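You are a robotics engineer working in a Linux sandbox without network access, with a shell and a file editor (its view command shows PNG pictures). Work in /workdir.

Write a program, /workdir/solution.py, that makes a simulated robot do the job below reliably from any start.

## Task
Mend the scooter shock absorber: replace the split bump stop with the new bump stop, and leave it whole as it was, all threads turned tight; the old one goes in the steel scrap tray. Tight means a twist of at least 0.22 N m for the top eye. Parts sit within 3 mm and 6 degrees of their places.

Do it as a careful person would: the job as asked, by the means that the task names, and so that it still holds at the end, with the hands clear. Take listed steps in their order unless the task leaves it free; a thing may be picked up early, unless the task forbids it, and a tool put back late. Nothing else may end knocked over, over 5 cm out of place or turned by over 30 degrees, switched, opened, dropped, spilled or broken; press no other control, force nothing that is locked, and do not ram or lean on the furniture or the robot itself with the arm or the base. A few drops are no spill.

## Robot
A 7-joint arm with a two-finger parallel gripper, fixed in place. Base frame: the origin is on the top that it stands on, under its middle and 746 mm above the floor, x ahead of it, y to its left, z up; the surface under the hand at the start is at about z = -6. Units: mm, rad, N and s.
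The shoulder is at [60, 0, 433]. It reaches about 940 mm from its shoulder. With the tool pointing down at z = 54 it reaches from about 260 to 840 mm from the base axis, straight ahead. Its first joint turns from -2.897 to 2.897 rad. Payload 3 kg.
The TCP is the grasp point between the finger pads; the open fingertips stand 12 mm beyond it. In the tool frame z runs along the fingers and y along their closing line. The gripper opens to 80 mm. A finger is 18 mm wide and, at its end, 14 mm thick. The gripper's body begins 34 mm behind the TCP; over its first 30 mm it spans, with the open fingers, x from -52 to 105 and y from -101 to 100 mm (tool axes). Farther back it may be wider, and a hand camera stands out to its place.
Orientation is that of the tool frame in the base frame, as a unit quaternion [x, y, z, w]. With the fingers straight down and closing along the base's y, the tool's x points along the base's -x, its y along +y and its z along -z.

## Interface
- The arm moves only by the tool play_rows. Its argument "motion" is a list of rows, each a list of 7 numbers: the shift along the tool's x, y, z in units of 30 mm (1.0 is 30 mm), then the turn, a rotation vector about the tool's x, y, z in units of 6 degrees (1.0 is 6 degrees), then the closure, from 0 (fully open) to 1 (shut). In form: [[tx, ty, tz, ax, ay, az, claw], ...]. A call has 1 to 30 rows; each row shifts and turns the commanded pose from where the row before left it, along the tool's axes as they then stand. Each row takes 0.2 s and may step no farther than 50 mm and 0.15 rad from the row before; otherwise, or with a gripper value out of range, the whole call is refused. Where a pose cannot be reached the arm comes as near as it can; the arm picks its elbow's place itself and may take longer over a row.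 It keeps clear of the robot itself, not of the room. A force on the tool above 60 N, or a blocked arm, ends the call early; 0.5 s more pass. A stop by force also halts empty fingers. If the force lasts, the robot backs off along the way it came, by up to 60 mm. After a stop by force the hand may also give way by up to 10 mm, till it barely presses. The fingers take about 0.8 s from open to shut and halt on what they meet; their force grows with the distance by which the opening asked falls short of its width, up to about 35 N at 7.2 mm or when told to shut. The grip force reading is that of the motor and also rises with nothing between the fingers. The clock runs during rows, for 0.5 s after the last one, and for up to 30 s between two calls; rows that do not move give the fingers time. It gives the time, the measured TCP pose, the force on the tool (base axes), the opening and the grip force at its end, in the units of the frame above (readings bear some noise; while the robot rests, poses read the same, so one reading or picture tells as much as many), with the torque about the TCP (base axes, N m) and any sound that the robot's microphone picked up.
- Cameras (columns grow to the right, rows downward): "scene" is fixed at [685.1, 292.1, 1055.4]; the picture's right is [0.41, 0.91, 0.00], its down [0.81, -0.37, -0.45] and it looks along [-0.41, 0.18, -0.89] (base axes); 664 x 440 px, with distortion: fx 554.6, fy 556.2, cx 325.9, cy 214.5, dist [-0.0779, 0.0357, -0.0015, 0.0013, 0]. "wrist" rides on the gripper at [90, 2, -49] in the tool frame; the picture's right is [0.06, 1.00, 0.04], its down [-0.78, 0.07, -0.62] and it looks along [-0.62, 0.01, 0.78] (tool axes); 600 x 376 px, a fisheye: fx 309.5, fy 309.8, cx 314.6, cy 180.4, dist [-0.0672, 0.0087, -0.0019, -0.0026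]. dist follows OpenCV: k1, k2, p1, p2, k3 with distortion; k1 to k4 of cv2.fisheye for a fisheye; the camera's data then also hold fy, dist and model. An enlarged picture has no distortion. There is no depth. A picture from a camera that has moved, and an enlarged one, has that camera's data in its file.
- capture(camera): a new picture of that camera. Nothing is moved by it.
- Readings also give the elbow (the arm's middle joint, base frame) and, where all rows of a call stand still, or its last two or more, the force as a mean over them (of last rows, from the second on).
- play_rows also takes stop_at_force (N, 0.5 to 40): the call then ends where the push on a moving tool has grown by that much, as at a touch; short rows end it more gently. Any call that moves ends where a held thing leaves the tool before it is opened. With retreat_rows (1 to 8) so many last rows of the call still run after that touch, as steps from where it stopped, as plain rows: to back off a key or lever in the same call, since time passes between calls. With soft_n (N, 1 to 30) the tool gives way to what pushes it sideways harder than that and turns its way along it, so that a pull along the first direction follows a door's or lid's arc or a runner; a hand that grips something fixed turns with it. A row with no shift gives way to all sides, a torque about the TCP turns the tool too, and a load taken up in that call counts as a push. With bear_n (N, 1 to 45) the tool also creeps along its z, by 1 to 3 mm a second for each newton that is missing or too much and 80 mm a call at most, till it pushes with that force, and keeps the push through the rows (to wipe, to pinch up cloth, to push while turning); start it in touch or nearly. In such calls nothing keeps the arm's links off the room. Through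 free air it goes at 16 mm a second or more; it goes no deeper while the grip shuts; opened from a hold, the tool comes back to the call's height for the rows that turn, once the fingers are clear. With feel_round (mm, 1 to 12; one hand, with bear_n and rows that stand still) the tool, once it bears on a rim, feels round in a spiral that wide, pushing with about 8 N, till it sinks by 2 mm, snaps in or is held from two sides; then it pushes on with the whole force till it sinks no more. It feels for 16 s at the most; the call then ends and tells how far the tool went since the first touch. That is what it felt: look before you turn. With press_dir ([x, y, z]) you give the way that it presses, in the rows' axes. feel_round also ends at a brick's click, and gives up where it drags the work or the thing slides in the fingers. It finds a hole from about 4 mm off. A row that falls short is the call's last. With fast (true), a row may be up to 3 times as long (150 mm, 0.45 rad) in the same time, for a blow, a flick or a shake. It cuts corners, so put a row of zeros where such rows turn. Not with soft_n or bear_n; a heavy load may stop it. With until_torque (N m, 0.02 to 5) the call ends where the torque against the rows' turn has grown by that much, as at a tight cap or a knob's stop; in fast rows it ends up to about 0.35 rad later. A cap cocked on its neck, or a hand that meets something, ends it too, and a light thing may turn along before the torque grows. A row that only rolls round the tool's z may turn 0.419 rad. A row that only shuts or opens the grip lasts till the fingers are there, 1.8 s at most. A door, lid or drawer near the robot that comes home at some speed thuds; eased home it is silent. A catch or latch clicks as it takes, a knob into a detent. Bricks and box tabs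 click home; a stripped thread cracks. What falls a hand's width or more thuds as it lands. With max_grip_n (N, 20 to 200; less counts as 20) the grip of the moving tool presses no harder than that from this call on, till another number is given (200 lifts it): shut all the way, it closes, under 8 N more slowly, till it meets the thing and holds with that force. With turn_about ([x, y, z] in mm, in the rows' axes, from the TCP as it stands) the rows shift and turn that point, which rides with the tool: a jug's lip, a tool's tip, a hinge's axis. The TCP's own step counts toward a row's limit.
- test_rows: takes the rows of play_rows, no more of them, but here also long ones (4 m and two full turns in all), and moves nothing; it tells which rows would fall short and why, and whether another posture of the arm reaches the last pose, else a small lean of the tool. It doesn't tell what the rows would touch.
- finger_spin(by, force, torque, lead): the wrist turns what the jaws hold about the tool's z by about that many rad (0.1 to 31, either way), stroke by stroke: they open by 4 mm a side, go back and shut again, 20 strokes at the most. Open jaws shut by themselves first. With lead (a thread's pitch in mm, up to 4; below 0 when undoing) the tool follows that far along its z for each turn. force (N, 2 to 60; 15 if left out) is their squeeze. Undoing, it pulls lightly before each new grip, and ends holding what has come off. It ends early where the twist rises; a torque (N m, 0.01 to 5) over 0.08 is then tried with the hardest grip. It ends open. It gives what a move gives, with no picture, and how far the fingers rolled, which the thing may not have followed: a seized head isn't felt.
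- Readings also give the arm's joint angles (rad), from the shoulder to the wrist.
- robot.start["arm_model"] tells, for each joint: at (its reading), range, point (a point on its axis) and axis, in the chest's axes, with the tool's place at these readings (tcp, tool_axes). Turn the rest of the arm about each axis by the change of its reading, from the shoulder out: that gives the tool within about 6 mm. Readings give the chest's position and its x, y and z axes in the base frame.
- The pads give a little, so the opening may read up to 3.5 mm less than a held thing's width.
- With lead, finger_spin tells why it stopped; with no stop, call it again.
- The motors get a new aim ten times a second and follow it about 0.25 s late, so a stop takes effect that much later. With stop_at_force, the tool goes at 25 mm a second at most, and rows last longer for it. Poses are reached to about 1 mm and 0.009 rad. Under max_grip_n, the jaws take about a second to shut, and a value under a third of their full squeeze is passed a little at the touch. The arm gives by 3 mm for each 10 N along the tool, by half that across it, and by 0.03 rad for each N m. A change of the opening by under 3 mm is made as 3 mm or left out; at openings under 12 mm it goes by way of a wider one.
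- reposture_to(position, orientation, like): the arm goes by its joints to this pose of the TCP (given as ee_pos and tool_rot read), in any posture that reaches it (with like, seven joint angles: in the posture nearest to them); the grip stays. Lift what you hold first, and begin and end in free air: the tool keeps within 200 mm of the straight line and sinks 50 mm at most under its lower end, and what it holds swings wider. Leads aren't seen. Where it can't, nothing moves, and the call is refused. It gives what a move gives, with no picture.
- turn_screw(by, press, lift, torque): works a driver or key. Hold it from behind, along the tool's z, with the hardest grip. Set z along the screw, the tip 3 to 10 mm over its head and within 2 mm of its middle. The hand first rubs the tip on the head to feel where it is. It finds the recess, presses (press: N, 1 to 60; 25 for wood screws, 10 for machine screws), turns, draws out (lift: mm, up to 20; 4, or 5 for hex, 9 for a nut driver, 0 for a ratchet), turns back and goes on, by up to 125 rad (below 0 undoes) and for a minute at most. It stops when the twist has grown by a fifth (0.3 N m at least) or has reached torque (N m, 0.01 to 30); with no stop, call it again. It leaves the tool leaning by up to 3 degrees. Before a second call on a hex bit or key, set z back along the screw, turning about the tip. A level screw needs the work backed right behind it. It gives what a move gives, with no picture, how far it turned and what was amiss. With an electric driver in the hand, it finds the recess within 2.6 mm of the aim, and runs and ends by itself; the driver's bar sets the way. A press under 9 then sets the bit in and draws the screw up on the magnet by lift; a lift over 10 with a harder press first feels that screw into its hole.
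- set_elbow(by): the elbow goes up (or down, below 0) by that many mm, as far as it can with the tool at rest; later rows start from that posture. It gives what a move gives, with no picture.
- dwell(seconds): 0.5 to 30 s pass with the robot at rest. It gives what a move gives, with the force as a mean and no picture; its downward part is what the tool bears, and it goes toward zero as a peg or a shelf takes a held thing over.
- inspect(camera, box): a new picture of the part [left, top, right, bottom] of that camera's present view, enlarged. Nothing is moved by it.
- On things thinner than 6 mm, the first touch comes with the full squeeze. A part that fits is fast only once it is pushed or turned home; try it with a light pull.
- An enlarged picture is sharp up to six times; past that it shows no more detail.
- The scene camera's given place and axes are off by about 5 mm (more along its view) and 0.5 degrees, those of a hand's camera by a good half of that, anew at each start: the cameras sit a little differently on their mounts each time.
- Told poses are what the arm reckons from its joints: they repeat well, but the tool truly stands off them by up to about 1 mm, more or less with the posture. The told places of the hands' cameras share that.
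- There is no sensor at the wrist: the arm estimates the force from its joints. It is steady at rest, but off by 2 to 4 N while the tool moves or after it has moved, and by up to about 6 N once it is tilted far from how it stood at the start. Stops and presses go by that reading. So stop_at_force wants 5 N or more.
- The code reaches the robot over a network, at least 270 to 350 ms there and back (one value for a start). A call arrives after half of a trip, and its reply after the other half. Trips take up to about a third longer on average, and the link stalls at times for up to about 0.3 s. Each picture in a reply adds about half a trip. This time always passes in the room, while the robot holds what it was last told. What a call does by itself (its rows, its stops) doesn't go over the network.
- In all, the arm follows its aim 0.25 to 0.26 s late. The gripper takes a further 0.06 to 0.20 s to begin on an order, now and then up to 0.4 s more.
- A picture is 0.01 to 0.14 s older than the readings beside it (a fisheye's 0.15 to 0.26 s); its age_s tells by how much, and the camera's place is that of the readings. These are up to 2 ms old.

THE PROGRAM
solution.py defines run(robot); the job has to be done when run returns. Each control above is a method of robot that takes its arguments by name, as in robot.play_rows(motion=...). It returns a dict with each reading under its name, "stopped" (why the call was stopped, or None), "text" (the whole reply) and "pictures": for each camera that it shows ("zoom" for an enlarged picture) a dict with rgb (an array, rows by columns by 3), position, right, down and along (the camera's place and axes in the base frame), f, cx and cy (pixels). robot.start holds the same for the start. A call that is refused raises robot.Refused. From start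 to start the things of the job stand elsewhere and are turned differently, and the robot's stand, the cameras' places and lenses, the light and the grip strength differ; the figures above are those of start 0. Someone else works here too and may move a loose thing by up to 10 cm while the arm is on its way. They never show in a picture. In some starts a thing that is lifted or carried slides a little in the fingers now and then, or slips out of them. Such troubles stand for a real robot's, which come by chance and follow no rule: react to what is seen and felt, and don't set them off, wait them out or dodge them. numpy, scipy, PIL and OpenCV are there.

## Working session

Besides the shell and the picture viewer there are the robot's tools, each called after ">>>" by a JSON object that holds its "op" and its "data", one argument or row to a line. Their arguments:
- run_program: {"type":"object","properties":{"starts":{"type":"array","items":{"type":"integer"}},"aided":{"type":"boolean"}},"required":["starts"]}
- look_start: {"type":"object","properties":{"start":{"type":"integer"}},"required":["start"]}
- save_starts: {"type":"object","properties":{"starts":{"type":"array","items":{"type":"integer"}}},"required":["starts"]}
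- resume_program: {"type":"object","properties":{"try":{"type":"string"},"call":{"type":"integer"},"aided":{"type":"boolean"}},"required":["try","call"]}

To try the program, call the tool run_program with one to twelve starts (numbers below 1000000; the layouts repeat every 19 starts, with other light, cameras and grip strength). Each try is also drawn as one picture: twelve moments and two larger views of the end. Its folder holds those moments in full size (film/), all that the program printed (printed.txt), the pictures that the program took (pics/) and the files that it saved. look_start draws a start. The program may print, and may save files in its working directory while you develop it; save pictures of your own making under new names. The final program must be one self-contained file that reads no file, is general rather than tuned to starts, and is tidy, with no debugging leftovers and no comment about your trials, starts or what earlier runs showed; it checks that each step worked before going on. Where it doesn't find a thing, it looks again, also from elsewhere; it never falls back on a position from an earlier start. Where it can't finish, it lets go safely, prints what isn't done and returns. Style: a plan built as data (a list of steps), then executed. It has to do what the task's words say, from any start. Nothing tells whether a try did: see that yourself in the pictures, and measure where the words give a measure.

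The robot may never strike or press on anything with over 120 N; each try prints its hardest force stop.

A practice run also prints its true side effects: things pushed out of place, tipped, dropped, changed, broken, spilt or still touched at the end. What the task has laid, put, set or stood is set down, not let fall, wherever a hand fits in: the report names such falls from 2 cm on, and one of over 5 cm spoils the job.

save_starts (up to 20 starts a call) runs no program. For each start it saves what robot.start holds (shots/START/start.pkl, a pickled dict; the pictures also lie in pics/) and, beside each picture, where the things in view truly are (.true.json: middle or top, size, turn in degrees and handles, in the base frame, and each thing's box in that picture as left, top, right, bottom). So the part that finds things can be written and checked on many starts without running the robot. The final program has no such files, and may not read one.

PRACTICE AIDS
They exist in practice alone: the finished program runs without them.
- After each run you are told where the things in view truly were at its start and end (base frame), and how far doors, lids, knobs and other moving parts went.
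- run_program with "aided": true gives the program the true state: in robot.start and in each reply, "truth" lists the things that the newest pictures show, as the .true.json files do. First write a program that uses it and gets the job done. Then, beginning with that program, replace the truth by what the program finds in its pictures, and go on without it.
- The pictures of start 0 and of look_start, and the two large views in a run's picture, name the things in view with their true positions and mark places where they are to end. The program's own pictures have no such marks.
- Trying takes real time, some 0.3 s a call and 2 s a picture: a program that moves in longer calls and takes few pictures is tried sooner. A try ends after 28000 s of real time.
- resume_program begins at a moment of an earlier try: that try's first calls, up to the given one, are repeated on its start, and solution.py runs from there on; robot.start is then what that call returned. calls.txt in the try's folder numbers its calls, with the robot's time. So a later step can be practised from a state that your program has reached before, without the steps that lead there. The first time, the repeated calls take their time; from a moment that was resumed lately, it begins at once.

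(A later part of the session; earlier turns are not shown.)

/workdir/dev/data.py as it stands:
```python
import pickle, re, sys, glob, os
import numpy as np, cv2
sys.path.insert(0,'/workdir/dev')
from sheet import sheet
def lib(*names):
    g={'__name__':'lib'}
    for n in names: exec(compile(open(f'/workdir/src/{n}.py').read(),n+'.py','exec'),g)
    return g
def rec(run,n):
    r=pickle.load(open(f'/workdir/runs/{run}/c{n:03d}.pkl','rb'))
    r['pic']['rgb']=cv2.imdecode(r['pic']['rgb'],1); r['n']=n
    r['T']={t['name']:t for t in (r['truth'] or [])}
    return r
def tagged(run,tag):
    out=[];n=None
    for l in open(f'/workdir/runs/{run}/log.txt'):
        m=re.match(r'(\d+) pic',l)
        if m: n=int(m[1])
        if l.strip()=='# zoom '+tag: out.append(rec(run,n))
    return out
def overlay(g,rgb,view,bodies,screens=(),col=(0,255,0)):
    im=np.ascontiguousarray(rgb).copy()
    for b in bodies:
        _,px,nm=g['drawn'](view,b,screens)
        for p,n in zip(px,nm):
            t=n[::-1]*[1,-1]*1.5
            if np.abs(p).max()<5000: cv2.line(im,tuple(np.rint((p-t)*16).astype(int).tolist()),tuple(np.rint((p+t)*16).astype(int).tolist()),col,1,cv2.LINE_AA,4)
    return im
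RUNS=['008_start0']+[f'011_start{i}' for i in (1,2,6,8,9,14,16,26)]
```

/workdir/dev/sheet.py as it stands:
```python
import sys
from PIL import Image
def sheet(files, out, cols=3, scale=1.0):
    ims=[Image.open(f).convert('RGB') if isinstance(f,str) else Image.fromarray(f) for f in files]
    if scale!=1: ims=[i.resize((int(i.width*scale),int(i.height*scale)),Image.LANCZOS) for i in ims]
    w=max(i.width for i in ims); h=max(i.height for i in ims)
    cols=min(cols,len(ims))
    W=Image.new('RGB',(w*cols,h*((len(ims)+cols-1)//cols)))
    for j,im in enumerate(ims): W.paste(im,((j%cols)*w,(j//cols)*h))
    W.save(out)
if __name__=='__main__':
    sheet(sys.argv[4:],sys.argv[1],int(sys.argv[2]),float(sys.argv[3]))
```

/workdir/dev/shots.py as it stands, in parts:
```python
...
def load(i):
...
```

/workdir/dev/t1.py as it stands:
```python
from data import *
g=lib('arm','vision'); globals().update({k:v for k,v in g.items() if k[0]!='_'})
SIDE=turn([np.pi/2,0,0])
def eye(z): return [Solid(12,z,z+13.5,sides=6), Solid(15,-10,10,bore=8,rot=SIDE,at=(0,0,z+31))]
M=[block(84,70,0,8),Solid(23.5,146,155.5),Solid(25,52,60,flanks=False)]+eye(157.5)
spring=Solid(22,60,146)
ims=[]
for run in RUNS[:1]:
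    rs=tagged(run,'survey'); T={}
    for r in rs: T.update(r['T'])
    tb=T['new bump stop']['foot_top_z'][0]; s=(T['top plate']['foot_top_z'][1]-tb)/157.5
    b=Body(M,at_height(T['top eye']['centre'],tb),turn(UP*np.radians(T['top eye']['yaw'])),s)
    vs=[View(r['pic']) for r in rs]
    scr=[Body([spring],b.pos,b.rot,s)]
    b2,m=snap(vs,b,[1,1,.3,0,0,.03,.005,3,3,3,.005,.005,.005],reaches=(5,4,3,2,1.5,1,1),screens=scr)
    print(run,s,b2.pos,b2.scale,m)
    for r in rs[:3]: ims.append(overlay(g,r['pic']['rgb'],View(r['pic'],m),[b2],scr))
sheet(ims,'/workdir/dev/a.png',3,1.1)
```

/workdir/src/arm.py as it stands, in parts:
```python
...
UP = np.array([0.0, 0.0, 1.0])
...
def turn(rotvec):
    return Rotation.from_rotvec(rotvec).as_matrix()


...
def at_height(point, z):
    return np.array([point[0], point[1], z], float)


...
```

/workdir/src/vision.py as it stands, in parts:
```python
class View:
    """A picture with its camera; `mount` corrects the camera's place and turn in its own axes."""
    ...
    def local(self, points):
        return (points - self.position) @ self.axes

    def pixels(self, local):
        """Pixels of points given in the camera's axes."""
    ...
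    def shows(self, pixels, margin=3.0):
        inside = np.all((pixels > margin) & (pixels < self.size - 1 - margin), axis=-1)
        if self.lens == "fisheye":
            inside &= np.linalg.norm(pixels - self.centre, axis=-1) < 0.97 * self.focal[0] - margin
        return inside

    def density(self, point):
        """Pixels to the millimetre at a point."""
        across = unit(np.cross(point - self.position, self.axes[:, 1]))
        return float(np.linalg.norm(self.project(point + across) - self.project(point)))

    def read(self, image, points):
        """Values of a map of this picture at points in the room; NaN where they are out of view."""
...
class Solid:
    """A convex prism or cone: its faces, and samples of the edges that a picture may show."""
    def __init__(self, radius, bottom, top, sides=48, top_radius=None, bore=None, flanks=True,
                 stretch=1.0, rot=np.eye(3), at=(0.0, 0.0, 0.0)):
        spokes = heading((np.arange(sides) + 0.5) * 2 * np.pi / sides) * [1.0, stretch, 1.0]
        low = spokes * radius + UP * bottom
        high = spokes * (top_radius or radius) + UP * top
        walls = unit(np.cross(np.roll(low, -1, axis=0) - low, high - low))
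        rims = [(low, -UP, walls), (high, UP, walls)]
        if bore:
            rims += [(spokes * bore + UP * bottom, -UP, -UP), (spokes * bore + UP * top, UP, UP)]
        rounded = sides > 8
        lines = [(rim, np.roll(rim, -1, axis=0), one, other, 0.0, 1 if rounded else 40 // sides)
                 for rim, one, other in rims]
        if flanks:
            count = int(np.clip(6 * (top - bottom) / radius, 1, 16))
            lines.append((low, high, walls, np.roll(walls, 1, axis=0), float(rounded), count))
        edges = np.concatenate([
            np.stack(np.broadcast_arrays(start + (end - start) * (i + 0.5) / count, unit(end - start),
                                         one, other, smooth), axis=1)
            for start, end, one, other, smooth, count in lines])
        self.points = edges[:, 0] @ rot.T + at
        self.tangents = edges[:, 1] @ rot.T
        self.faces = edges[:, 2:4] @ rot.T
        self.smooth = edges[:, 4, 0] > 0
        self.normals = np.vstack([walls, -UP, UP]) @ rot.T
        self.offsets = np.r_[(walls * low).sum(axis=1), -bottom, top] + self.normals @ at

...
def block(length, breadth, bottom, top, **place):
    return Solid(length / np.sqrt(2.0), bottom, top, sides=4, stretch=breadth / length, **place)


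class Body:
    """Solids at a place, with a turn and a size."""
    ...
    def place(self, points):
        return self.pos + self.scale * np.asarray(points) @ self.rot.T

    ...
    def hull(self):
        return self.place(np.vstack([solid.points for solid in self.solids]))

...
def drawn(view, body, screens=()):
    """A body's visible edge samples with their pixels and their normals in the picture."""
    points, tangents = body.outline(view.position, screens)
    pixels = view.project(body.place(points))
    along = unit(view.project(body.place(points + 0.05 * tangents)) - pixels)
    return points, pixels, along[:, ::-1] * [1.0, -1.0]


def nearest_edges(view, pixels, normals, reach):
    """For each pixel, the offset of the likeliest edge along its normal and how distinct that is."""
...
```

```bash
cd /workdir && cat dev/proto.py
```

```text
H = dict(eye=48, plate=12, spring=79, sleeve=71, ring=10.4, old=18.7, new=18.7)
FOOT = dict(eye=163.3, plate=151.3, spring=72.3, sleeve=72.3, ring=127.9, old=109.2, new=109.2)
D = dict(eye=21, plate=49, spring=46, sleeve=33, ring=24, old=24, new=24)
NAME = dict(eye='top eye', plate='top plate', spring='coil spring', sleeve='dust sleeve', ring='steel stop ring', old='split bump stop', new='new bump stop')


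def run(robot):
    robot = Logged(robot)
    arm = Arm(robot)
    T = robot.truth
    w0 = robot.start['pictures']['wrist']
    camp = arm.rot.T @ (w0['position'] - arm.pos); camR = arm.rot.T @ np.column_stack([w0['right'], w0['down'], w0['along']])

    def zoom(P, size, tag=''):
        v = (arm.rot @ camR).T @ (P - arm.pos - arm.rot @ camp)
        r = np.hypot(v[0], v[1]); t = np.arctan2(r, v[2]); t *= 1 + w0['dist'][0] * t * t
        u = np.array([w0['cx'], w0['cy']]) + w0['f'] * t * v[:2] / r
        half = float(np.clip(w0['f'] * size / np.linalg.norm(v), 50, 180))
        u = np.clip(u, half, [600 - half, 376 - half])
        robot.inspect(camera='wrist', box=[int(u[0] - half), int(u[1] - half), int(u[0] + half), int(u[1] + half)])
        robot.note('zoom', tag)

    def tell(k):
        t = T.get(NAME[k])
        if t: robot.note(k, t['centre'], 'yaw', t['yaw'], 'tilt', t['tilt'], t['foot_top_z'], 'inhand', np.round(arm.rot.T @ (np.array(t['centre']) - arm.pos), 1))

    axis = at_height(T['top eye']['centre'], 0)
    ry = arm.rest_yaw(axis)
    arm.move((at_height(arm.pos, 420), arm.rot))
    for d in (0.15, -0.55):
        p = arm.shoulder + heading(ry + np.pi + d) * 500
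        arm.move((at_height(p, 400), hand_rot(ry + d, 0.5)))
        robot.capture(camera='wrist')
    robot.capture(camera='scene')
    table = T['new bump stop']['foot_top_z'][0]
    s = (T['top plate']['foot_top_z'][1] - table) / 163.3
    robot.note('table', table, 's', s)
    for tw in (-1.5, 0.0, 1.55, 3.1):
        if tw == -1.5: arm.move((at_height(axis, 330), hand_rot(ry + tw)))
        arm.move((at_height(axis, 255), hand_rot(ry + tw)), rest=2)
        zoom(at_height(axis, 130), 85, 'survey')
    tip = table + 179.3 * s
    tray = np.array(T['scrap']['top'])
    ta = np.radians(T['spring seat']['yaw']); front = heading(ta - np.pi / 2)
    taken = [(axis, 165), (tray, 175), (np.array(T['new bump stop']['centre']), 130)]
    spots = {}
    for k in ('ring', 'plate', 'sleeve', 'spring', 'eye'):
        best = None
        for x in range(0, 800, 10):
            for y in range(-400, 800, 10):
                p = np.array([x, y, 0.])
                if not 340 < arm.radius(p) < 720 or p @ front > 250 or (p - axis) @ front < -40: continue
                if any(np.linalg.norm((p - c)[:2]) < r for c, r in taken): continue
                c = np.linalg.norm(p - axis)
                if best is None or c < best[0]: best = (c, p)
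        spots[k] = best[1]; taken.append((best[1], 105))
    robot.note(spots)
    parked = {}

    def best_yaw(p, ignore=None, opening=60):
        pts = np.array([[0, y, -53, 17] for y in range(-85, 86, 17)] + [[-38, 0, -60, 24], [97, 0, -59, 24], [60, 0, -75, 10], [0, opening / 2 + 12, -10, 18], [0, -opening / 2 - 12, -10, 18], [0, 0, -130, 50]], float)
        out = []
        for tw in np.arange(-1.5, 3.1, 0.1):
            R = hand_rot(arm.rest_yaw(p) + tw); P = p + pts[:, :3] @ R.T
            c = 40
            for q, r, top in [(axis, 35, tip)] + [(q, D[k] / 2 + 3, table + H[k] * s) for k, q in parked.items() if k != ignore]:
                c = min(c, (np.maximum(np.linalg.norm((P - q)[:, :2], axis=1) - r, P[:, 2] - top) - pts[:, 3]).min())
            if ignore != 'tray':
                L = (P - np.array(T['scrap']['top'])) @ turn(UP * np.radians(T['scrap']['yaw']))
                c = min(c, (np.max(np.abs(L) - [65, 50, 22], axis=1) - pts[:, 3]).min())
            if 'leaflet' in T:
                t = T['leaflet']; L = (P - np.array(t['centre'])) @ turn(UP * np.radians(t['yaw']))
                c = min(c, (np.maximum(-L[:, 1] * 0.81 + L[:, 2] * 0.587, np.abs(L[:, 0]) - t['size'][0] / 2) - pts[:, 3]).min())
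            out.append((c - 2 * abs(tw - 0.3), R))
        c, R = max(out, key=lambda o: o[0]); robot.note('clear', round(c))
        return R

    work = hand_rot(ry)
    grip_h = dict(eye=32.5 * s, plate=14, spring=tip + 2 - PALM - table - 72.3 * s + 2, sleeve=tip + 2 - PALM - table - 72.3 * s, ring=max(13.5, tip + 2 - PALM - table - 127.9 * s), new=18.7 * s + 2)
    force = dict(eye=200, plate=30, spring=30, sleeve=20, ring=30, old=20, new=20)

    def close(k):
        if k == 'eye' and arm.width > 30: arm.jaws(21 * s + 4)
        arm.jaws(0, max_grip_n=force[k]); arm.holding = True

    def park(k):
        h = grip_h[k]; top = tip + 12 + h
        arm.move((at_height(arm.aim_pos, top), arm.aim_rot), speed=12)
        zoom(arm.pos - UP * (h - H[k] * s / 2), max(35, H[k] * 0.65), 'lifted ' + k); tell(k)
        p = at_height(spots[k], table + h); R = best_yaw(p, opening=D[k] + 20)
        arm.move((at_height(p, top), R), (p + UP * 12, R), speed=30)
        arm.move((p - UP * 5, R), speed=2, stop_at_force=5)
        arm.jaws(D[k] * s + 20)
        parked[k] = p
        zoom(at_height(p, table + H[k] * s / 2), max(35, H[k] * 0.65), 'parked ' + k); tell(k)
        arm.move((at_height(p, tip + 50), R))

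    def take(k):
        arm.opening = min(80, D[k] * s + 24)
        arm.move((at_height(axis, tip + 50), work), (at_height(axis, tip + 20), work), rest=2)
        zoom(at_height(axis, tip - 30), 40, 'stack ' + k); tell(k)
        arm.move((at_height(axis, table + FOOT[k] * s + grip_h[k]), work), speed=5, stop_at_force=8)
        close(k)

    def fetch(k):
        c = np.array(T[NAME[k]]['centre']); h = grip_h[k]
        arm.opening = min(80, D[k] * s + 22)
        for i in range(3):
            p = at_height(c, table + h); R = best_yaw(p, k, arm.opening)
            if k == 'eye': R = hand_rot(wrap(np.radians(T['top eye']['yaw']), arm.rest_yaw(p) + 0.785, np.pi))
            arm.move((at_height(arm.aim_pos, tip + 50), arm.aim_rot), (at_height(p, tip + 50), R), rest=2)
            robot.capture(camera='wrist'); tell(k)
            if np.linalg.norm(c - T[NAME[k]]['centre']) > 3:
                robot.note('MOVED', k); c = np.array(T[NAME[k]]['centre']); continue
            arm.move((at_height(p, table + H[k] * s + 50), R), rest=2)
            zoom(c, max(35, H[k] * 0.65), 'hover ' + k); tell(k)
            if np.linalg.norm(c - T[NAME[k]]['centre']) < 3: break
            robot.note('MOVED', k); c = np.array(T[NAME[k]]['centre'])
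        arm.move((p, R), speed=5, stop_at_force=8)
        close(k); parked.pop(k, None)
        zoom(c, max(35, H[k] * 0.65), 'gripped ' + k); tell(k)
        top = tip + 10 + h
        arm.move((at_height(p, top + 10), R), (at_height(axis, top + 10), work), (at_height(axis, top), work), speed=30, rest=2)
        zoom(arm.pos - UP * (h - H[k] * s / 2 + 5), max(35, H[k] * 0.7), 'over rod ' + k); tell(k)

    def fit(k):
        fetch(k)
        off = at_height(axis - np.array(T[NAME[k]]['centre']), 0)
        if np.linalg.norm(off) > 1.9: arm.shift(off); robot.note('SHIFTED', off)
        z = table + FOOT[k] * s + grip_h[k]
        goal = max(z - 4, tip + 1.5 - PALM)
        arm.move((at_height(arm.aim_pos, goal), work), speed=3, stop_at_force=7)
        robot.note('gap', k, round(arm.pos[2] - z, 1))
        if arm.pos[2] - max(z, goal) > (8 if k == 'eye' else 3):
            robot.note('STUCK')
            arm.play([(np.zeros(3), np.zeros(3))] * 3, bear_n=8, feel_round=4)
            arm.aim_pos = arm.pos
            arm.move((at_height(arm.aim_pos, goal), work), speed=3, stop_at_force=7)
        if k != 'eye':
            arm.jaws(D[k] * s + 20)
            arm.move((at_height(axis, tip + 20), work), rest=2)
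        zoom(at_height(axis, tip - 30), 40, 'fitted ' + k); tell(k)

    try:
        ez = T['top eye']['foot_top_z'][0] + grip_h['eye']
        tw = wrap(np.radians(T['top eye']['yaw']) - ry, 0.3, np.pi)
        arm.opening = 50
        arm.move((at_height(axis, 255), hand_rot(ry + tw)))
        arm.move((at_height(axis, ez), hand_rot(ry + tw)), speed=5, stop_at_force=8)
        total = 0
        for i in range(16):
            close('eye')
            a = 2.35 - arm.twist(axis, arm.aim_rot)
            if i == 0: arm.roll(-0.3, spin=0.06); total += 0.3; a -= 0.3
            arm.roll(-a, -a / (2 * np.pi) * 1.4 * s); total += a
            if total > 5.5 * np.pi:
                z0 = arm.pos[2]
                arm.shift(UP * 3.5, rest=2)
                if arm.pos[2] - z0 > 2: break
                arm.shift(-UP * 3.5)
            arm.jaws(50)
            arm.roll(np.pi)
        robot.note('turns', total / 2 / np.pi)
        park('eye')
        for k in ('plate', 'spring', 'sleeve', 'ring'):
            take(k); park(k)
        lean = hand_rot(ry, 0.72)
        arm.opening = 50
        p = at_height(axis, table + (109.2 + 14) * s)
        arm.move((at_height(axis, tip + 50), work), (at_height(axis, tip + 20), work), rest=2)
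        zoom(at_height(axis, tip - 30), 40, 'stack old'); tell('old')
        arm.move((at_height(axis, tip + 20), lean), rest=2)
        zoom(at_height(axis, tip - 30), 40, 'lean old')
        arm.move((p, lean), speed=5, stop_at_force=8)
        close('old')
        zoom(p, 35, 'gripped old'); tell('old')
        arm.move((at_height(axis, tip + 40), lean), speed=5, stop_at_force=12)
        arm.move((at_height(axis, tip + 50), work))
        zoom(arm.pos, 35, 'lifted old'); tell('old')
        for i in range(3):
            tray = np.array(T['scrap']['top'])
            p = tray + UP * 20
            if arm.radius(p) > 740: p = p + heading(arm.rest_yaw(p)) * 15
            R = best_yaw(p, 'tray')
            if arm.radius(p) > 700: R = hand_rot(arm.rest_yaw(p) + 3.0, 0.3)
            arm.move((at_height(p, tip + 50), R), rest=2, speed=30)
            robot.capture(camera='wrist'); robot.note('over tray')
            if np.linalg.norm(tray - T['scrap']['top']) < 3: break
            robot.note('MOVED tray')
        arm.move((p + UP * 15, R), speed=30)
        arm.move((p - UP * 12, R), speed=2, stop_at_force=5)
        arm.jaws(38)
        arm.move((p + UP * 90, R), rest=2)
        robot.capture(camera='wrist'); tell('old')
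        for k in ('new', 'ring', 'sleeve', 'spring', 'plate', 'eye'):
            fit(k)
        total = 0; goal = 3.9 * 2 * np.pi
        while total < goal - 1e-3:
            a = min(arm.twist(axis, arm.aim_rot) + 0.8, goal - total)
            arm.roll(a, a / (2 * np.pi) * 1.3 * s); total += a
            if total < goal - 1e-3:
                arm.jaws(44); arm.roll(-np.pi); close('eye')
        for i in range(5):
            t0 = arm.twist(axis, arm.aim_rot)
            st = arm.roll(t0 + 0.8, spin=0.05, until_torque=0.5)
            total += t0 - arm.twist(axis, arm.aim_rot)
            if st: robot.note('TIGHT deg', np.degrees(total), 's', s, arm.reading['ft_torque'][2], 'base', T['spring seat']['yaw'])
            if st and arm.reading['ft_torque'][2] > 0.5: break
            if not st: arm.jaws(44); arm.roll(-np.pi); close('eye')
        zoom(arm.pos - UP * 15, 40, 'screw'); tell('eye')
        arm.jaws(50)
        arm.move((at_height(axis, 260), arm.aim_rot), rest=2)
        zoom(at_height(axis, 130), 85, 'end')
        for k in NAME: tell(k)
        print('done')
    except Slipped:
        robot.note('SLIPPED'); print('slipped')
        robot.capture(camera='wrist')
        robot.dwell(seconds=3)
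        robot.capture(camera='scene')
        for k in NAME: tell(k)
```

```bash
cd /workdir && python3 - <<'E'
import re
s=open('src/vision.py').read()
s=s.replace("for start, end, one, other, smooth, count in lines])","for start, end, one, other, smooth, count in lines for i in range(count)])")
open('src/vision.py','w').write(s)
E
rm -f dev/a.png; cd dev && python3 t1.py
```

```text
008_start0 1.034920634920635 [218.56446692 371.68121175  -5.96662081] 1.03873283277941 [-1.65101203e+00  1.17228478e-01  4.47231373e+00  2.32866050e-03
 -1.64445153e-04  4.34380338e-04]
```

View /workdir/dev/a.png

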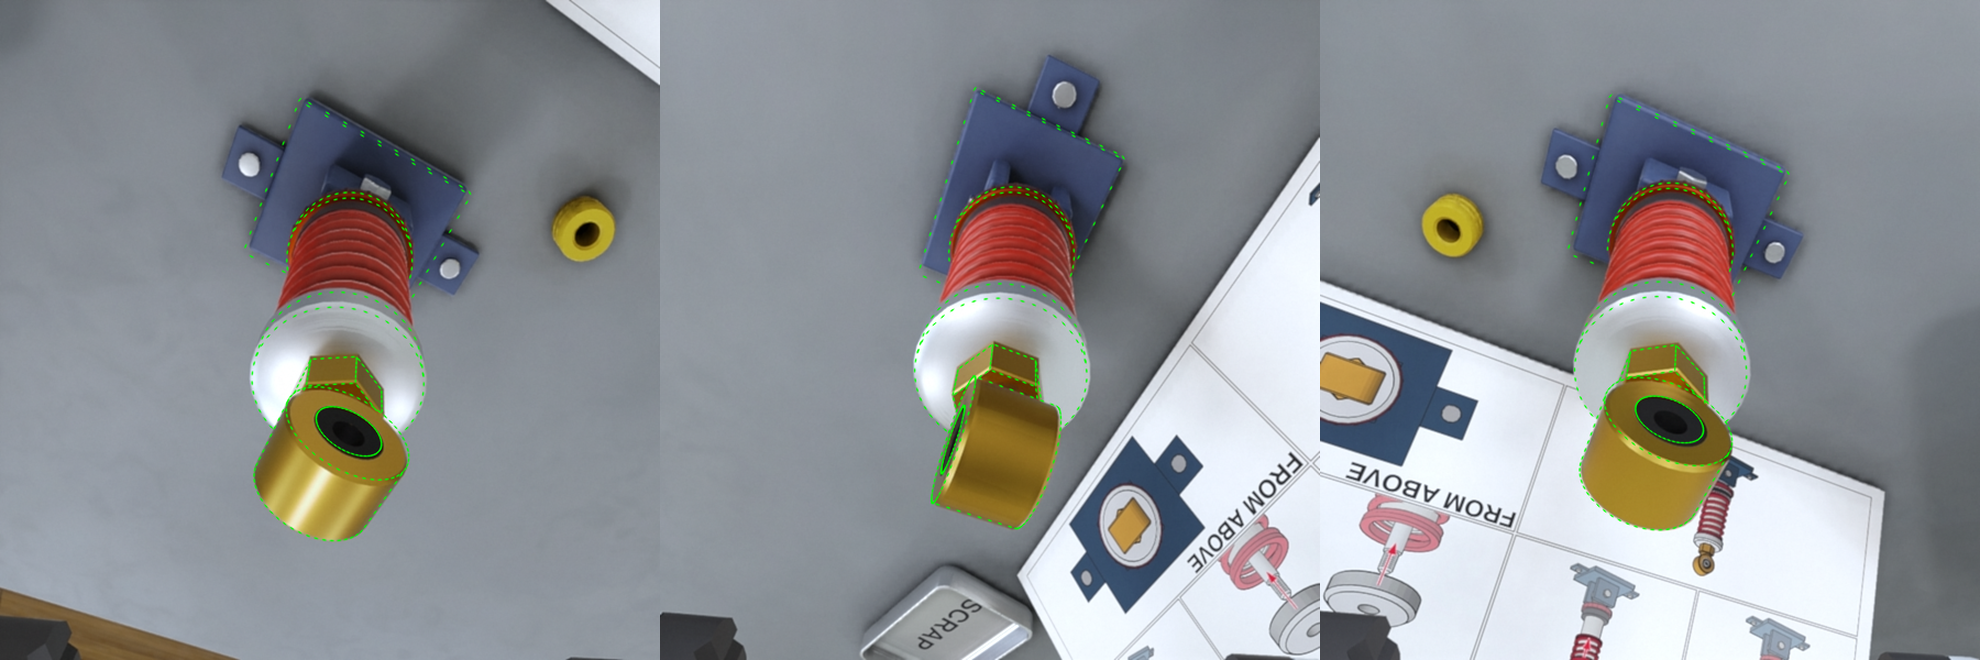

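```bash
cd /workdir/dev && cat > t2.py <<'E'
from data import *
for run in RUNS:
    rs=tagged(run,'survey'); T={}
    for r in rs: T.update(r['T'])
    print(run, rs[0]['pic']['rgb'].shape, round(rs[0]['pic']['f']))
    for k,t in T.items():
        if k in('leaflet',): continue
        print('   ',k,t.get('centre'),t.get('size'),t.get('yaw'),t.get('foot_top_z'))
    if run!='008_start0': break
r=tagged('008_start0','survey')
sheet([cv2.resize(x['pic']['rgb'][30:520,170:470],None,fx=2,fy=2,interpolation=cv2.INTER_CUBIC) for x in r[:3]],'/workdir/dev/b.png',3,1)
E
rm -f b.png; python3 t2.py
```

```text
008_start0 (600, 600, 3) 546
    spring seat [219.0, 372.0, 61.0] [47.0, 44.0, 10.0] 49.0 [56.0, 66.0]
    new bump stop [250.0, 476.0, 3.0] [25.0, 24.0, 19.0] 123.0 [-6.0, 12.0]
    coil spring [219.0, 372.0, 106.0] [46.0, 46.0, 79.0] 49.0 [66.0, 145.0]
    top plate [219.0, 372.0, 151.0] [50.0, 47.0, 12.0] 49.0 [145.0, 157.0]
    top eye [219.0, 372.0, 181.0] [31.0, 25.0, 48.0] 49.0 [157.0, 205.0]
    scrap None [121.0, 87.0] 31.0 None
    steel scrap tray [381.0, 664.0, 6.0] [127.0, 92.0, 24.0] 31.0 [-6.0, 18.0]
011_start1 (600, 600, 3) 558
    spring seat [259.0, 435.0, 66.0] [47.0, 45.0, 10.0] 40.0 [61.0, 72.0]
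    new bump stop [359.0, 384.0, 8.0] [25.0, 24.0, 19.0] 151.0 [-1.0, 17.0]
    dust sleeve [259.0, 435.0, 107.0] [33.0, 33.0, 71.0] 40.0 [72.0, 142.0]
    coil spring [259.0, 435.0, 111.0] [46.0, 46.0, 79.0] 40.0 [72.0, 151.0]
    top plate [259.0, 435.0, 157.0] [50.0, 48.0, 12.0] 40.0 [151.0, 163.0]
    top eye [259.0, 435.0, 188.0] [31.0, 25.0, 48.0] 79.0 [164.0, 212.0]
    scrap None [117.0, 94.0] 38.0 None
    steel scrap tray [382.0, 715.0, 10.0] [123.0, 100.0, 23.0] 38.0 [-1.0, 22.0]
```

View /workdir/dev/b.png

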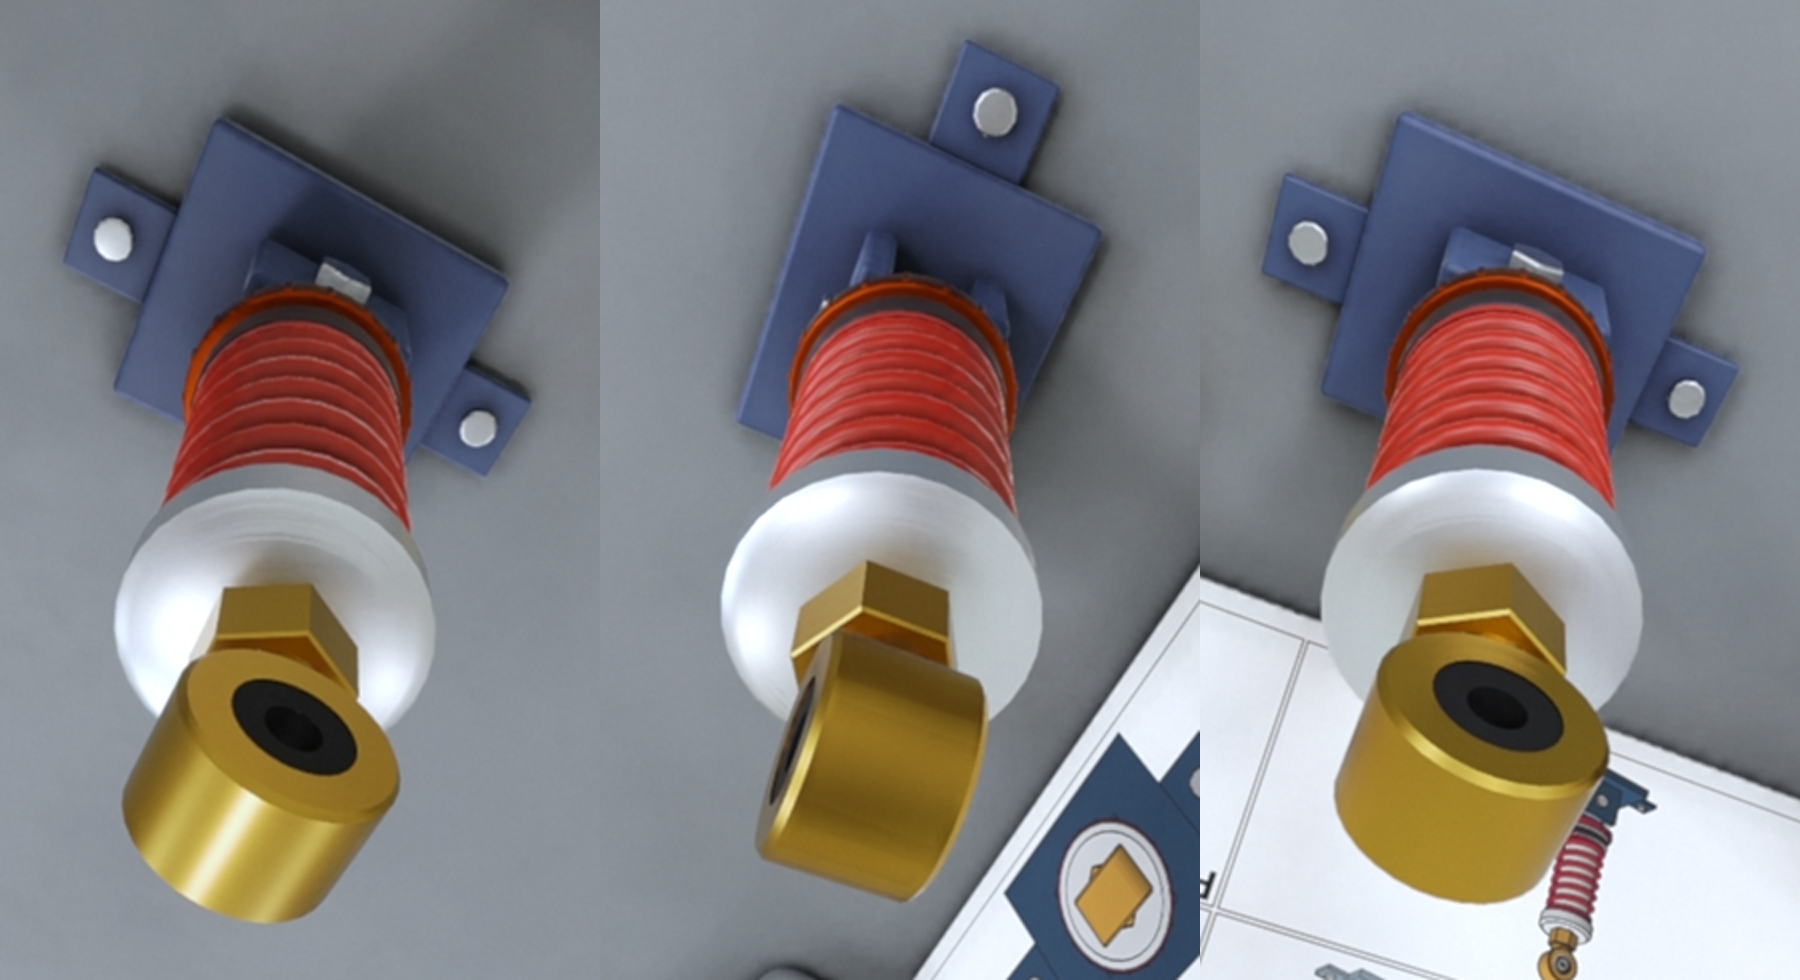

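```bash
cd /workdir/dev
cat > calib.py <<'E'
"""joint fit of model dims. groups: list of dict(views=[pics], bodies=fn(dims,nuis)->list of (Body,screens), mount=fn(nuis), x=init nuis, sig=prior sigma)"""
from data import *
from scipy.spatial import cKDTree
g=lib('arm','vision'); globals().update({k:v for k,v in g.items() if k[0]!='_'})
def joint(groups,dims,dsig,reaches,verbose=True):
    keys=[k for k in dims if dsig.get(k,1.0)>0]; d0=dict(dims); dims=dict(dims)
    for G in groups:
        G.setdefault('x0',G['x'].copy()); G.setdefault('V',[View(p) for p in G['views']])
    for reach in reaches:
        H=np.diag([1/dsig.get(k,1.0)**2 for k in keys]); b=np.array([(d0[k]-dims[k])/dsig.get(k,1.0)**2 for k in keys]); back=[]; res=[]
        for G in groups:
            x=G['x']; J=[];r=[]
            def allpts(dm,xx): return [bd.hull() for bd,_ in G['bodies'](dm,xx)]
            base=G['bodies'](dims,x); P0=[bd.hull() for bd,_ in base]; m0=G['mount'](x)
            pert=[(allpts({**dims,k:dims[k]+1e-3},x),m0,1e-3) for k in keys]
            for i in range(len(x)):
                xx=x.copy(); xx[i]+=G['sig'][i]*1e-3; pert.append((allpts(dims,xx),G['mount'](xx),G['sig'][i]*1e-3))
            for pic,V in zip(G['views'],G['V']):
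                v=View.__new__(View); v.__dict__.update(V.__dict__); v.position=V.position+V.axes@m0[:3]; v.axes=V.axes@turn(m0[3:])
                for bi,(bd,scr) in enumerate(base):
                    pts,px,nm=drawn(v,bd,scr); ok=v.shows(px)
                    if not ok.any(): continue
                    pts,px,nm=pts[ok],px[ok],nm[ok]
                    idx=cKDTree(P0[bi]).query(bd.place(pts))[1]
                    dens=v.density(bd.place(pts).mean(0)); span=max(2.0,reach*dens)
                    off,dis=nearest_edges(v,px,nm,span); w=np.sqrt(dis/(1+(2*off/span)**2))/1.5
                    J.append(np.column_stack([((V.pixels((V.local(P[bi][idx])-m[:3])@turn(m[3:]))-px)*nm).sum(1)/e if len(P[bi])==len(P0[bi]) else 0*off for P,m,e in pert])*w[:,None]); r.append(off*w); res.append(np.abs(off[dis>.3])/dens)
            J=np.vstack(J); r=np.concatenate(r); A=J[:,:len(keys)]; B=J[:,len(keys):]
            BB=np.linalg.inv(B.T@B+np.diag(1/G['sig']**2)); br=B.T@r+(G['x0']-x)/G['sig']**2; AB=A.T@B
            H=H+A.T@A-AB@BB@AB.T; b=b+A.T@r-AB@BB@br; back.append((BB,br,AB))
        d=np.linalg.solve(H,b) if keys else np.zeros(0)
        for k,e in zip(keys,d): dims[k]+=e
        for G,(BB,br,AB) in zip(groups,back): G['x']=G['x']+BB@(br-AB.T@d)
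    if verbose:
        sd=np.sqrt(np.diag(np.linalg.inv(H))) if keys else []
        print('median res mm',np.median(np.concatenate(res)).round(3),' '.join(f'{k}={dims[k]:.2f}±{s:.2f}' for k,s in zip(keys,sd)))
    return dims
E
cat > t3.py <<'E'
from calib import *
SIDE=turn([np.pi/2,0,0])
def bodies(d,x):
    R=turn(UP*x[3]); s=x[4]; tilt=turn([x[13],x[14],0]); R=tilt@R
    base=Body([block(d['bl'],d['bb'],0,d['bh'],flanks=False),block(d['tl'],d['tb'],0,d['th'],flanks=False)],x[:3],R,s)
    plate=Body([Solid(d['pr'],d['p0'],d['p1'])],x[:3],R,s)
    eye=Body([Solid(d['hr'],0,d['hh'],sides=6),Solid(d['er'],-d['ew'],d['ew'],rot=SIDE,at=(0,0,d['ez'])),Solid(d['br'],-d['bw'],d['bw'],rot=SIDE,at=(0,0,d['ez']),flanks=False)],plate.place(UP*(157.5+x[6])),tilt@turn(UP*x[5]),s)
    spring=Body([Solid(25,50,60),Solid(22,60,146)],x[:3],R,s)
    return [(base,[spring,plate,eye]),(plate,[eye]),(eye,[])]
dims=dict(bl=80,bb=68,bh=8,tl=128,tb=26,th=3,pr=23.5,p0=146,p1=153,hr=12,hh=13.5,er=15,ew=9.3,ez=31,br=8,bw=10)
groups=[]
for run in RUNS:
    rs=tagged(run,'survey'); T={}
    for r in rs: T.update(r['T'])
    tb=T['new bump stop']['foot_top_z'][0]; s=(T['top plate']['foot_top_z'][1]-tb)/157.5
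    x=np.r_[at_height(T['top eye']['centre'],tb),np.radians(T['top plate']['yaw']),s,np.radians(T['top eye']['yaw']),0,np.zeros(8)]
    groups.append(dict(run=run,views=[r['pic'] for r in rs],bodies=bodies,mount=lambda x:x[7:13],x=x,sig=np.array([2,2,.3,.02,.003,.02,1,3,3,3,.006,.006,.006,.002,.002])))
joint(groups,dims,{k:0 for k in dims},(5,4,3,2))
dims=joint(groups,dims,{},(3,2,1.5,1,1,.7,.5,.5))
np.set_printoptions(precision=3,suppress=True,linewidth=200)
for G in groups: print(G['run'],G['x']-G['x0'])
pickle.dump({G['run']:G['x'] for G in groups},open('cal.pkl','wb'))
ims=[]
for G in groups[:3]:
    pic=G['views'][0]; im=pic['rgb']
    for b,scr in bodies(dims,G['x']): im=overlay(g,im,View(pic,G['x'][7:13]),[b],scr)
    ims.append(im[20:540,150:480])
sheet(ims,'/workdir/dev/a.png',3,1.7)
E
rm -f a.png; time python3 t3.py
```

```text
median res mm 0.399 
median res mm 0.156 bl=80.82±0.21 bb=69.47±0.19 bh=4.84±0.33 tl=125.58±0.30 tb=26.04±0.14 th=1.08±0.35 pr=24.44±0.09 p0=144.85±0.28 p1=153.34±0.28 hr=12.64±0.05 hh=14.66±0.10 er=15.22±0.06 ew=9.38±0.04 ez=31.91±0.12 br=8.45±0.03 bw=10.14±0.04
008_start0 [-1.184  0.201  0.043 -0.009  0.002 -0.016 -0.901 -1.602 -2.12   3.837 -0.009 -0.001 -0.003  0.004  0.004]
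011_start1 [-0.335  0.614 -0.068 -0.008 -0.002 -0.007  0.254 -0.323 -1.321 -4.174 -0.007 -0.003 -0.003  0.004  0.002]
011_start2 [ 0.087  1.442  0.014  0.009  0.001 -0.02  -2.803 -0.351  1.03   1.724  0.015 -0.002 -0.002  0.004  0.   ]
011_start6 [-0.213  0.666 -0.012  0.006 -0.    -0.    -1.076  2.455 -2.801 -2.031 -0.009 -0.002 -0.002  0.002  0.002]
011_start8 [-0.196  0.96  -0.055  0.008 -0.002 -0.001  5.516 -0.191  0.022 -6.863  0.004  0.     0.001  0.003  0.002]
011_start9 [-1.963 -0.069 -0.037  0.001 -0.001 -0.001 -1.116 -1.882 -0.184 -0.179 -0.006  0.004  0.006  0.001  0.005]
011_start14 [-0.312  1.443  0.028 -0.004  0.001 -0.005 -0.91  -2.471 -3.714  3.186 -0.003 -0.002 -0.003  0.002  0.002]
011_start16 [-0.839  0.561 -0.016  0.003 -0.     0.002 -0.42  -0.139  0.665 -1.273  0.009 -0.003 -0.002  0.003  0.002]
011_start26 [-0.105  0.141 -0.02   0.007 -0.001  0.003  0.037 -1.348 -2.668 -4.016 -0.013  0.003  0.003  0.     0.001]
real	0m12.023s
user	0m11.834s
sys	0m0.293s
```

View /workdir/dev/a.png

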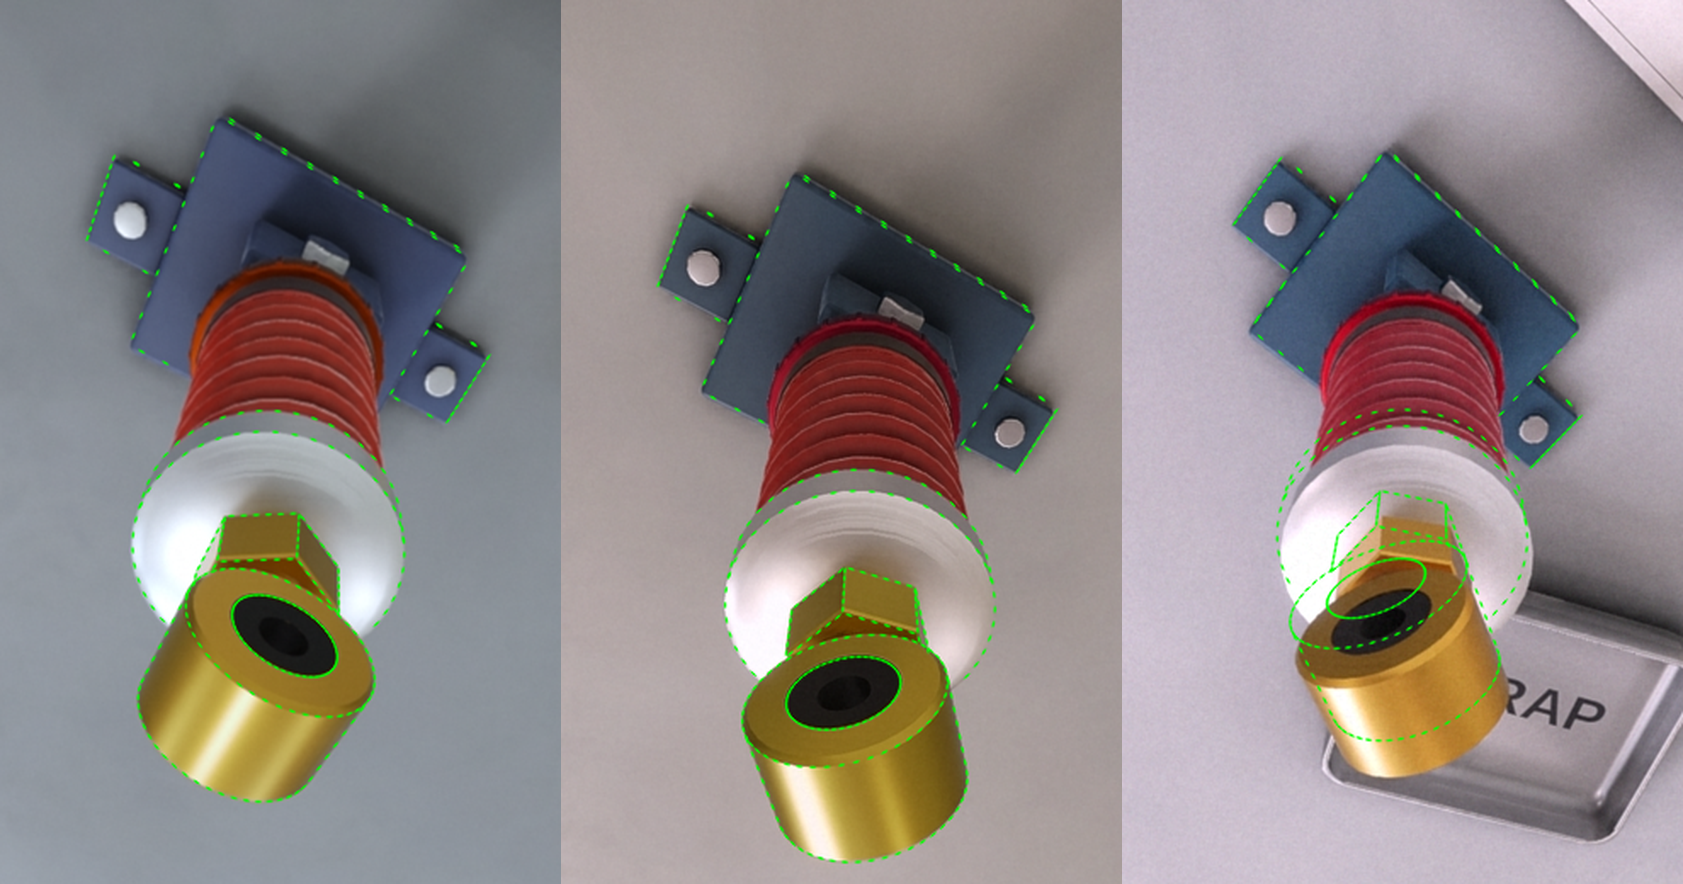

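```bash
cd /workdir/dev && cat shots.py && cat > t2.py <<'E'
from shots import *
import numpy as np
for i in range(19):
    d,T=load(i); d2,T2=load(i+19); T={**T2,**T}
    tb=T['steel scrap tray']['foot_top_z'][0] if 'steel scrap tray' in T else T['new bump stop']['foot_top_z'][0]
    f=lambda k:(T[k]['size'],[z-tb for z in T[k]['foot_top_z']]) if k in T else None
    print(i,tb,'plate',f('top plate'),'eye',f('top eye'),'spring',f('coil spring'),'yaw',T['top plate']['yaw'],T['top eye']['yaw'],T.get('leaflet',{}).get('yaw'),T.get('scrap',{}).get('yaw'))
E
python3 t2.py | sed 's/\.0//g'
```

```text
import pickle, json
def load(i):
    d=pickle.load(open(f'/workdir/shots/{i}/start.pkl','rb'))
    T={}
    import glob
    for j in range(i%19,200,19):
      for c in ('wrist','scene'):
        try:
            for t in json.load(open(f'/workdir/shots/{j}/pics/000_{c}.true.json'))['things']: T[t['name']]=t
        except FileNotFoundError: pass
    return d,T
0 -6 plate ([50, 47, 12], [151, 163]) eye ([31, 25, 48], [163, 211]) spring ([46, 46, 79], [72, 151]) yaw 49 49 47 31
1 -1 plate ([50, 48, 12], [152, 164]) eye ([31, 25, 48], [165, 213]) spring ([46, 46, 79], [73, 152]) yaw 40 79 53 38
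2 -7 plate ([47, 44, 11], [141, 152]) eye ([29, 23, 45], [153, 198]) spring ([43, 43, 74], [68, 141]) yaw 41 -79 42 63
3 -10 plate ([49, 46, 12], [148, 160]) eye ([30, 24, 47], [160, 207]) spring ([45, 45, 77], [71, 148]) yaw 48 48 None -50
4 -8 plate ([49, 47, 12], [150, 161]) eye ([31, 24, 47], [161, 209]) spring ([45, 45, 78], [72, 150]) yaw 40 40 26 104
5 -10 plate ([48, 45, 11], [145, 156]) eye ([30, 24, 46], [156, 202]) spring ([44, 44, 75], [69, 145]) yaw 39 39 None 9
6 -6 plate ([49, 46, 12], [148, 160]) eye ([30, 24, 47], [160, 207]) spring ([45, 45, 77], [71, 148]) yaw 41 41 None -105
7 -5 plate ([45, 43, 11], [138, 149]) eye ([28, 22, 44], [150, 194]) spring ([42, 42, 72], [66, 138]) yaw 43 27 41 54
8 -2 plate ([44, 42, 11], [135, 145]) eye ([28, 22, 43], [145, 188]) spring ([41, 41, 70], [64, 135]) yaw 50 50 59 -64
9 -5 plate ([48, 46, 12], [147, 159]) eye ([30, 24, 47], [159, 205]) spring ([44, 44, 76], [71, 147]) yaw 50 50 49 -154
10 -6 plate ([47, 44, 11], [142, 153]) eye ([29, 23, 45], [153, 198]) spring ([43, 43, 74], [68, 142]) yaw 51 51 39 -173
11 -8 plate ([45, 43, 11], [139, 149]) eye ([28, 23, 44], [149, 193]) spring ([42, 42, 72], [67, 139]) yaw 42 42 52 -45
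12 -8 plate ([46, 44, 11], [140, 151]) eye ([29, 23, 44], [151, 195]) spring ([42, 42, 73], [67, 140]) yaw 41 41 None 41
13 -6 plate ([45, 43, 11], [137, 148]) eye ([28, 22, 44], [149, 193]) spring ([41, 41, 72], [66, 137]) yaw 43 170 None -104
14 -9 plate ([51, 49, 12], [157, 169]) eye ([32, 25, 50], [169, 219]) spring ([47, 47, 81], [75, 157]) yaw 49 49 None -180
15 -4 plate ([50, 48, 12], [154, 166]) eye ([32, 25, 49], [166, 214]) spring ([46, 46, 80], [74, 154]) yaw 46 46 None -178
16 -6 plate ([50, 47, 12], [151, 163]) eye ([31, 25, 48], [165, 212]) spring ([46, 46, 79], [73, 151]) yaw -2 25 None -133
17 -2 plate ([50, 47, 12], [152, 164]) eye ([31, 25, 48], [164, 212]) spring ([46, 46, 79], [73, 152]) yaw 40 -108 59 151
18 -4 plate ([51, 48, 12], [154, 167]) eye ([32, 25, 49], [167, 215]) spring ([46, 46, 80], [74, 154]) yaw 41 41 None -64
```

```bash
cd /workdir/dev && cat > t2.py <<'E'
from data import *
run='011_start1'
ims=[]
for t in ('hover','over rod'):
    for k in ('new','ring','sleeve','spring','plate','eye'): ims.append(tagged(run,t+' '+k)[-1]['pic']['rgb'])
for k in ('stack old','stack ring','stack sleeve','stack spring','stack plate','lifted old'): ims.append(tagged(run,k)[-1]['pic']['rgb'])
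sheet(ims,'/workdir/dev/b.png',6,0.55)
E
rm -f b.png; python3 t2.py
```

```text
(no output)
```

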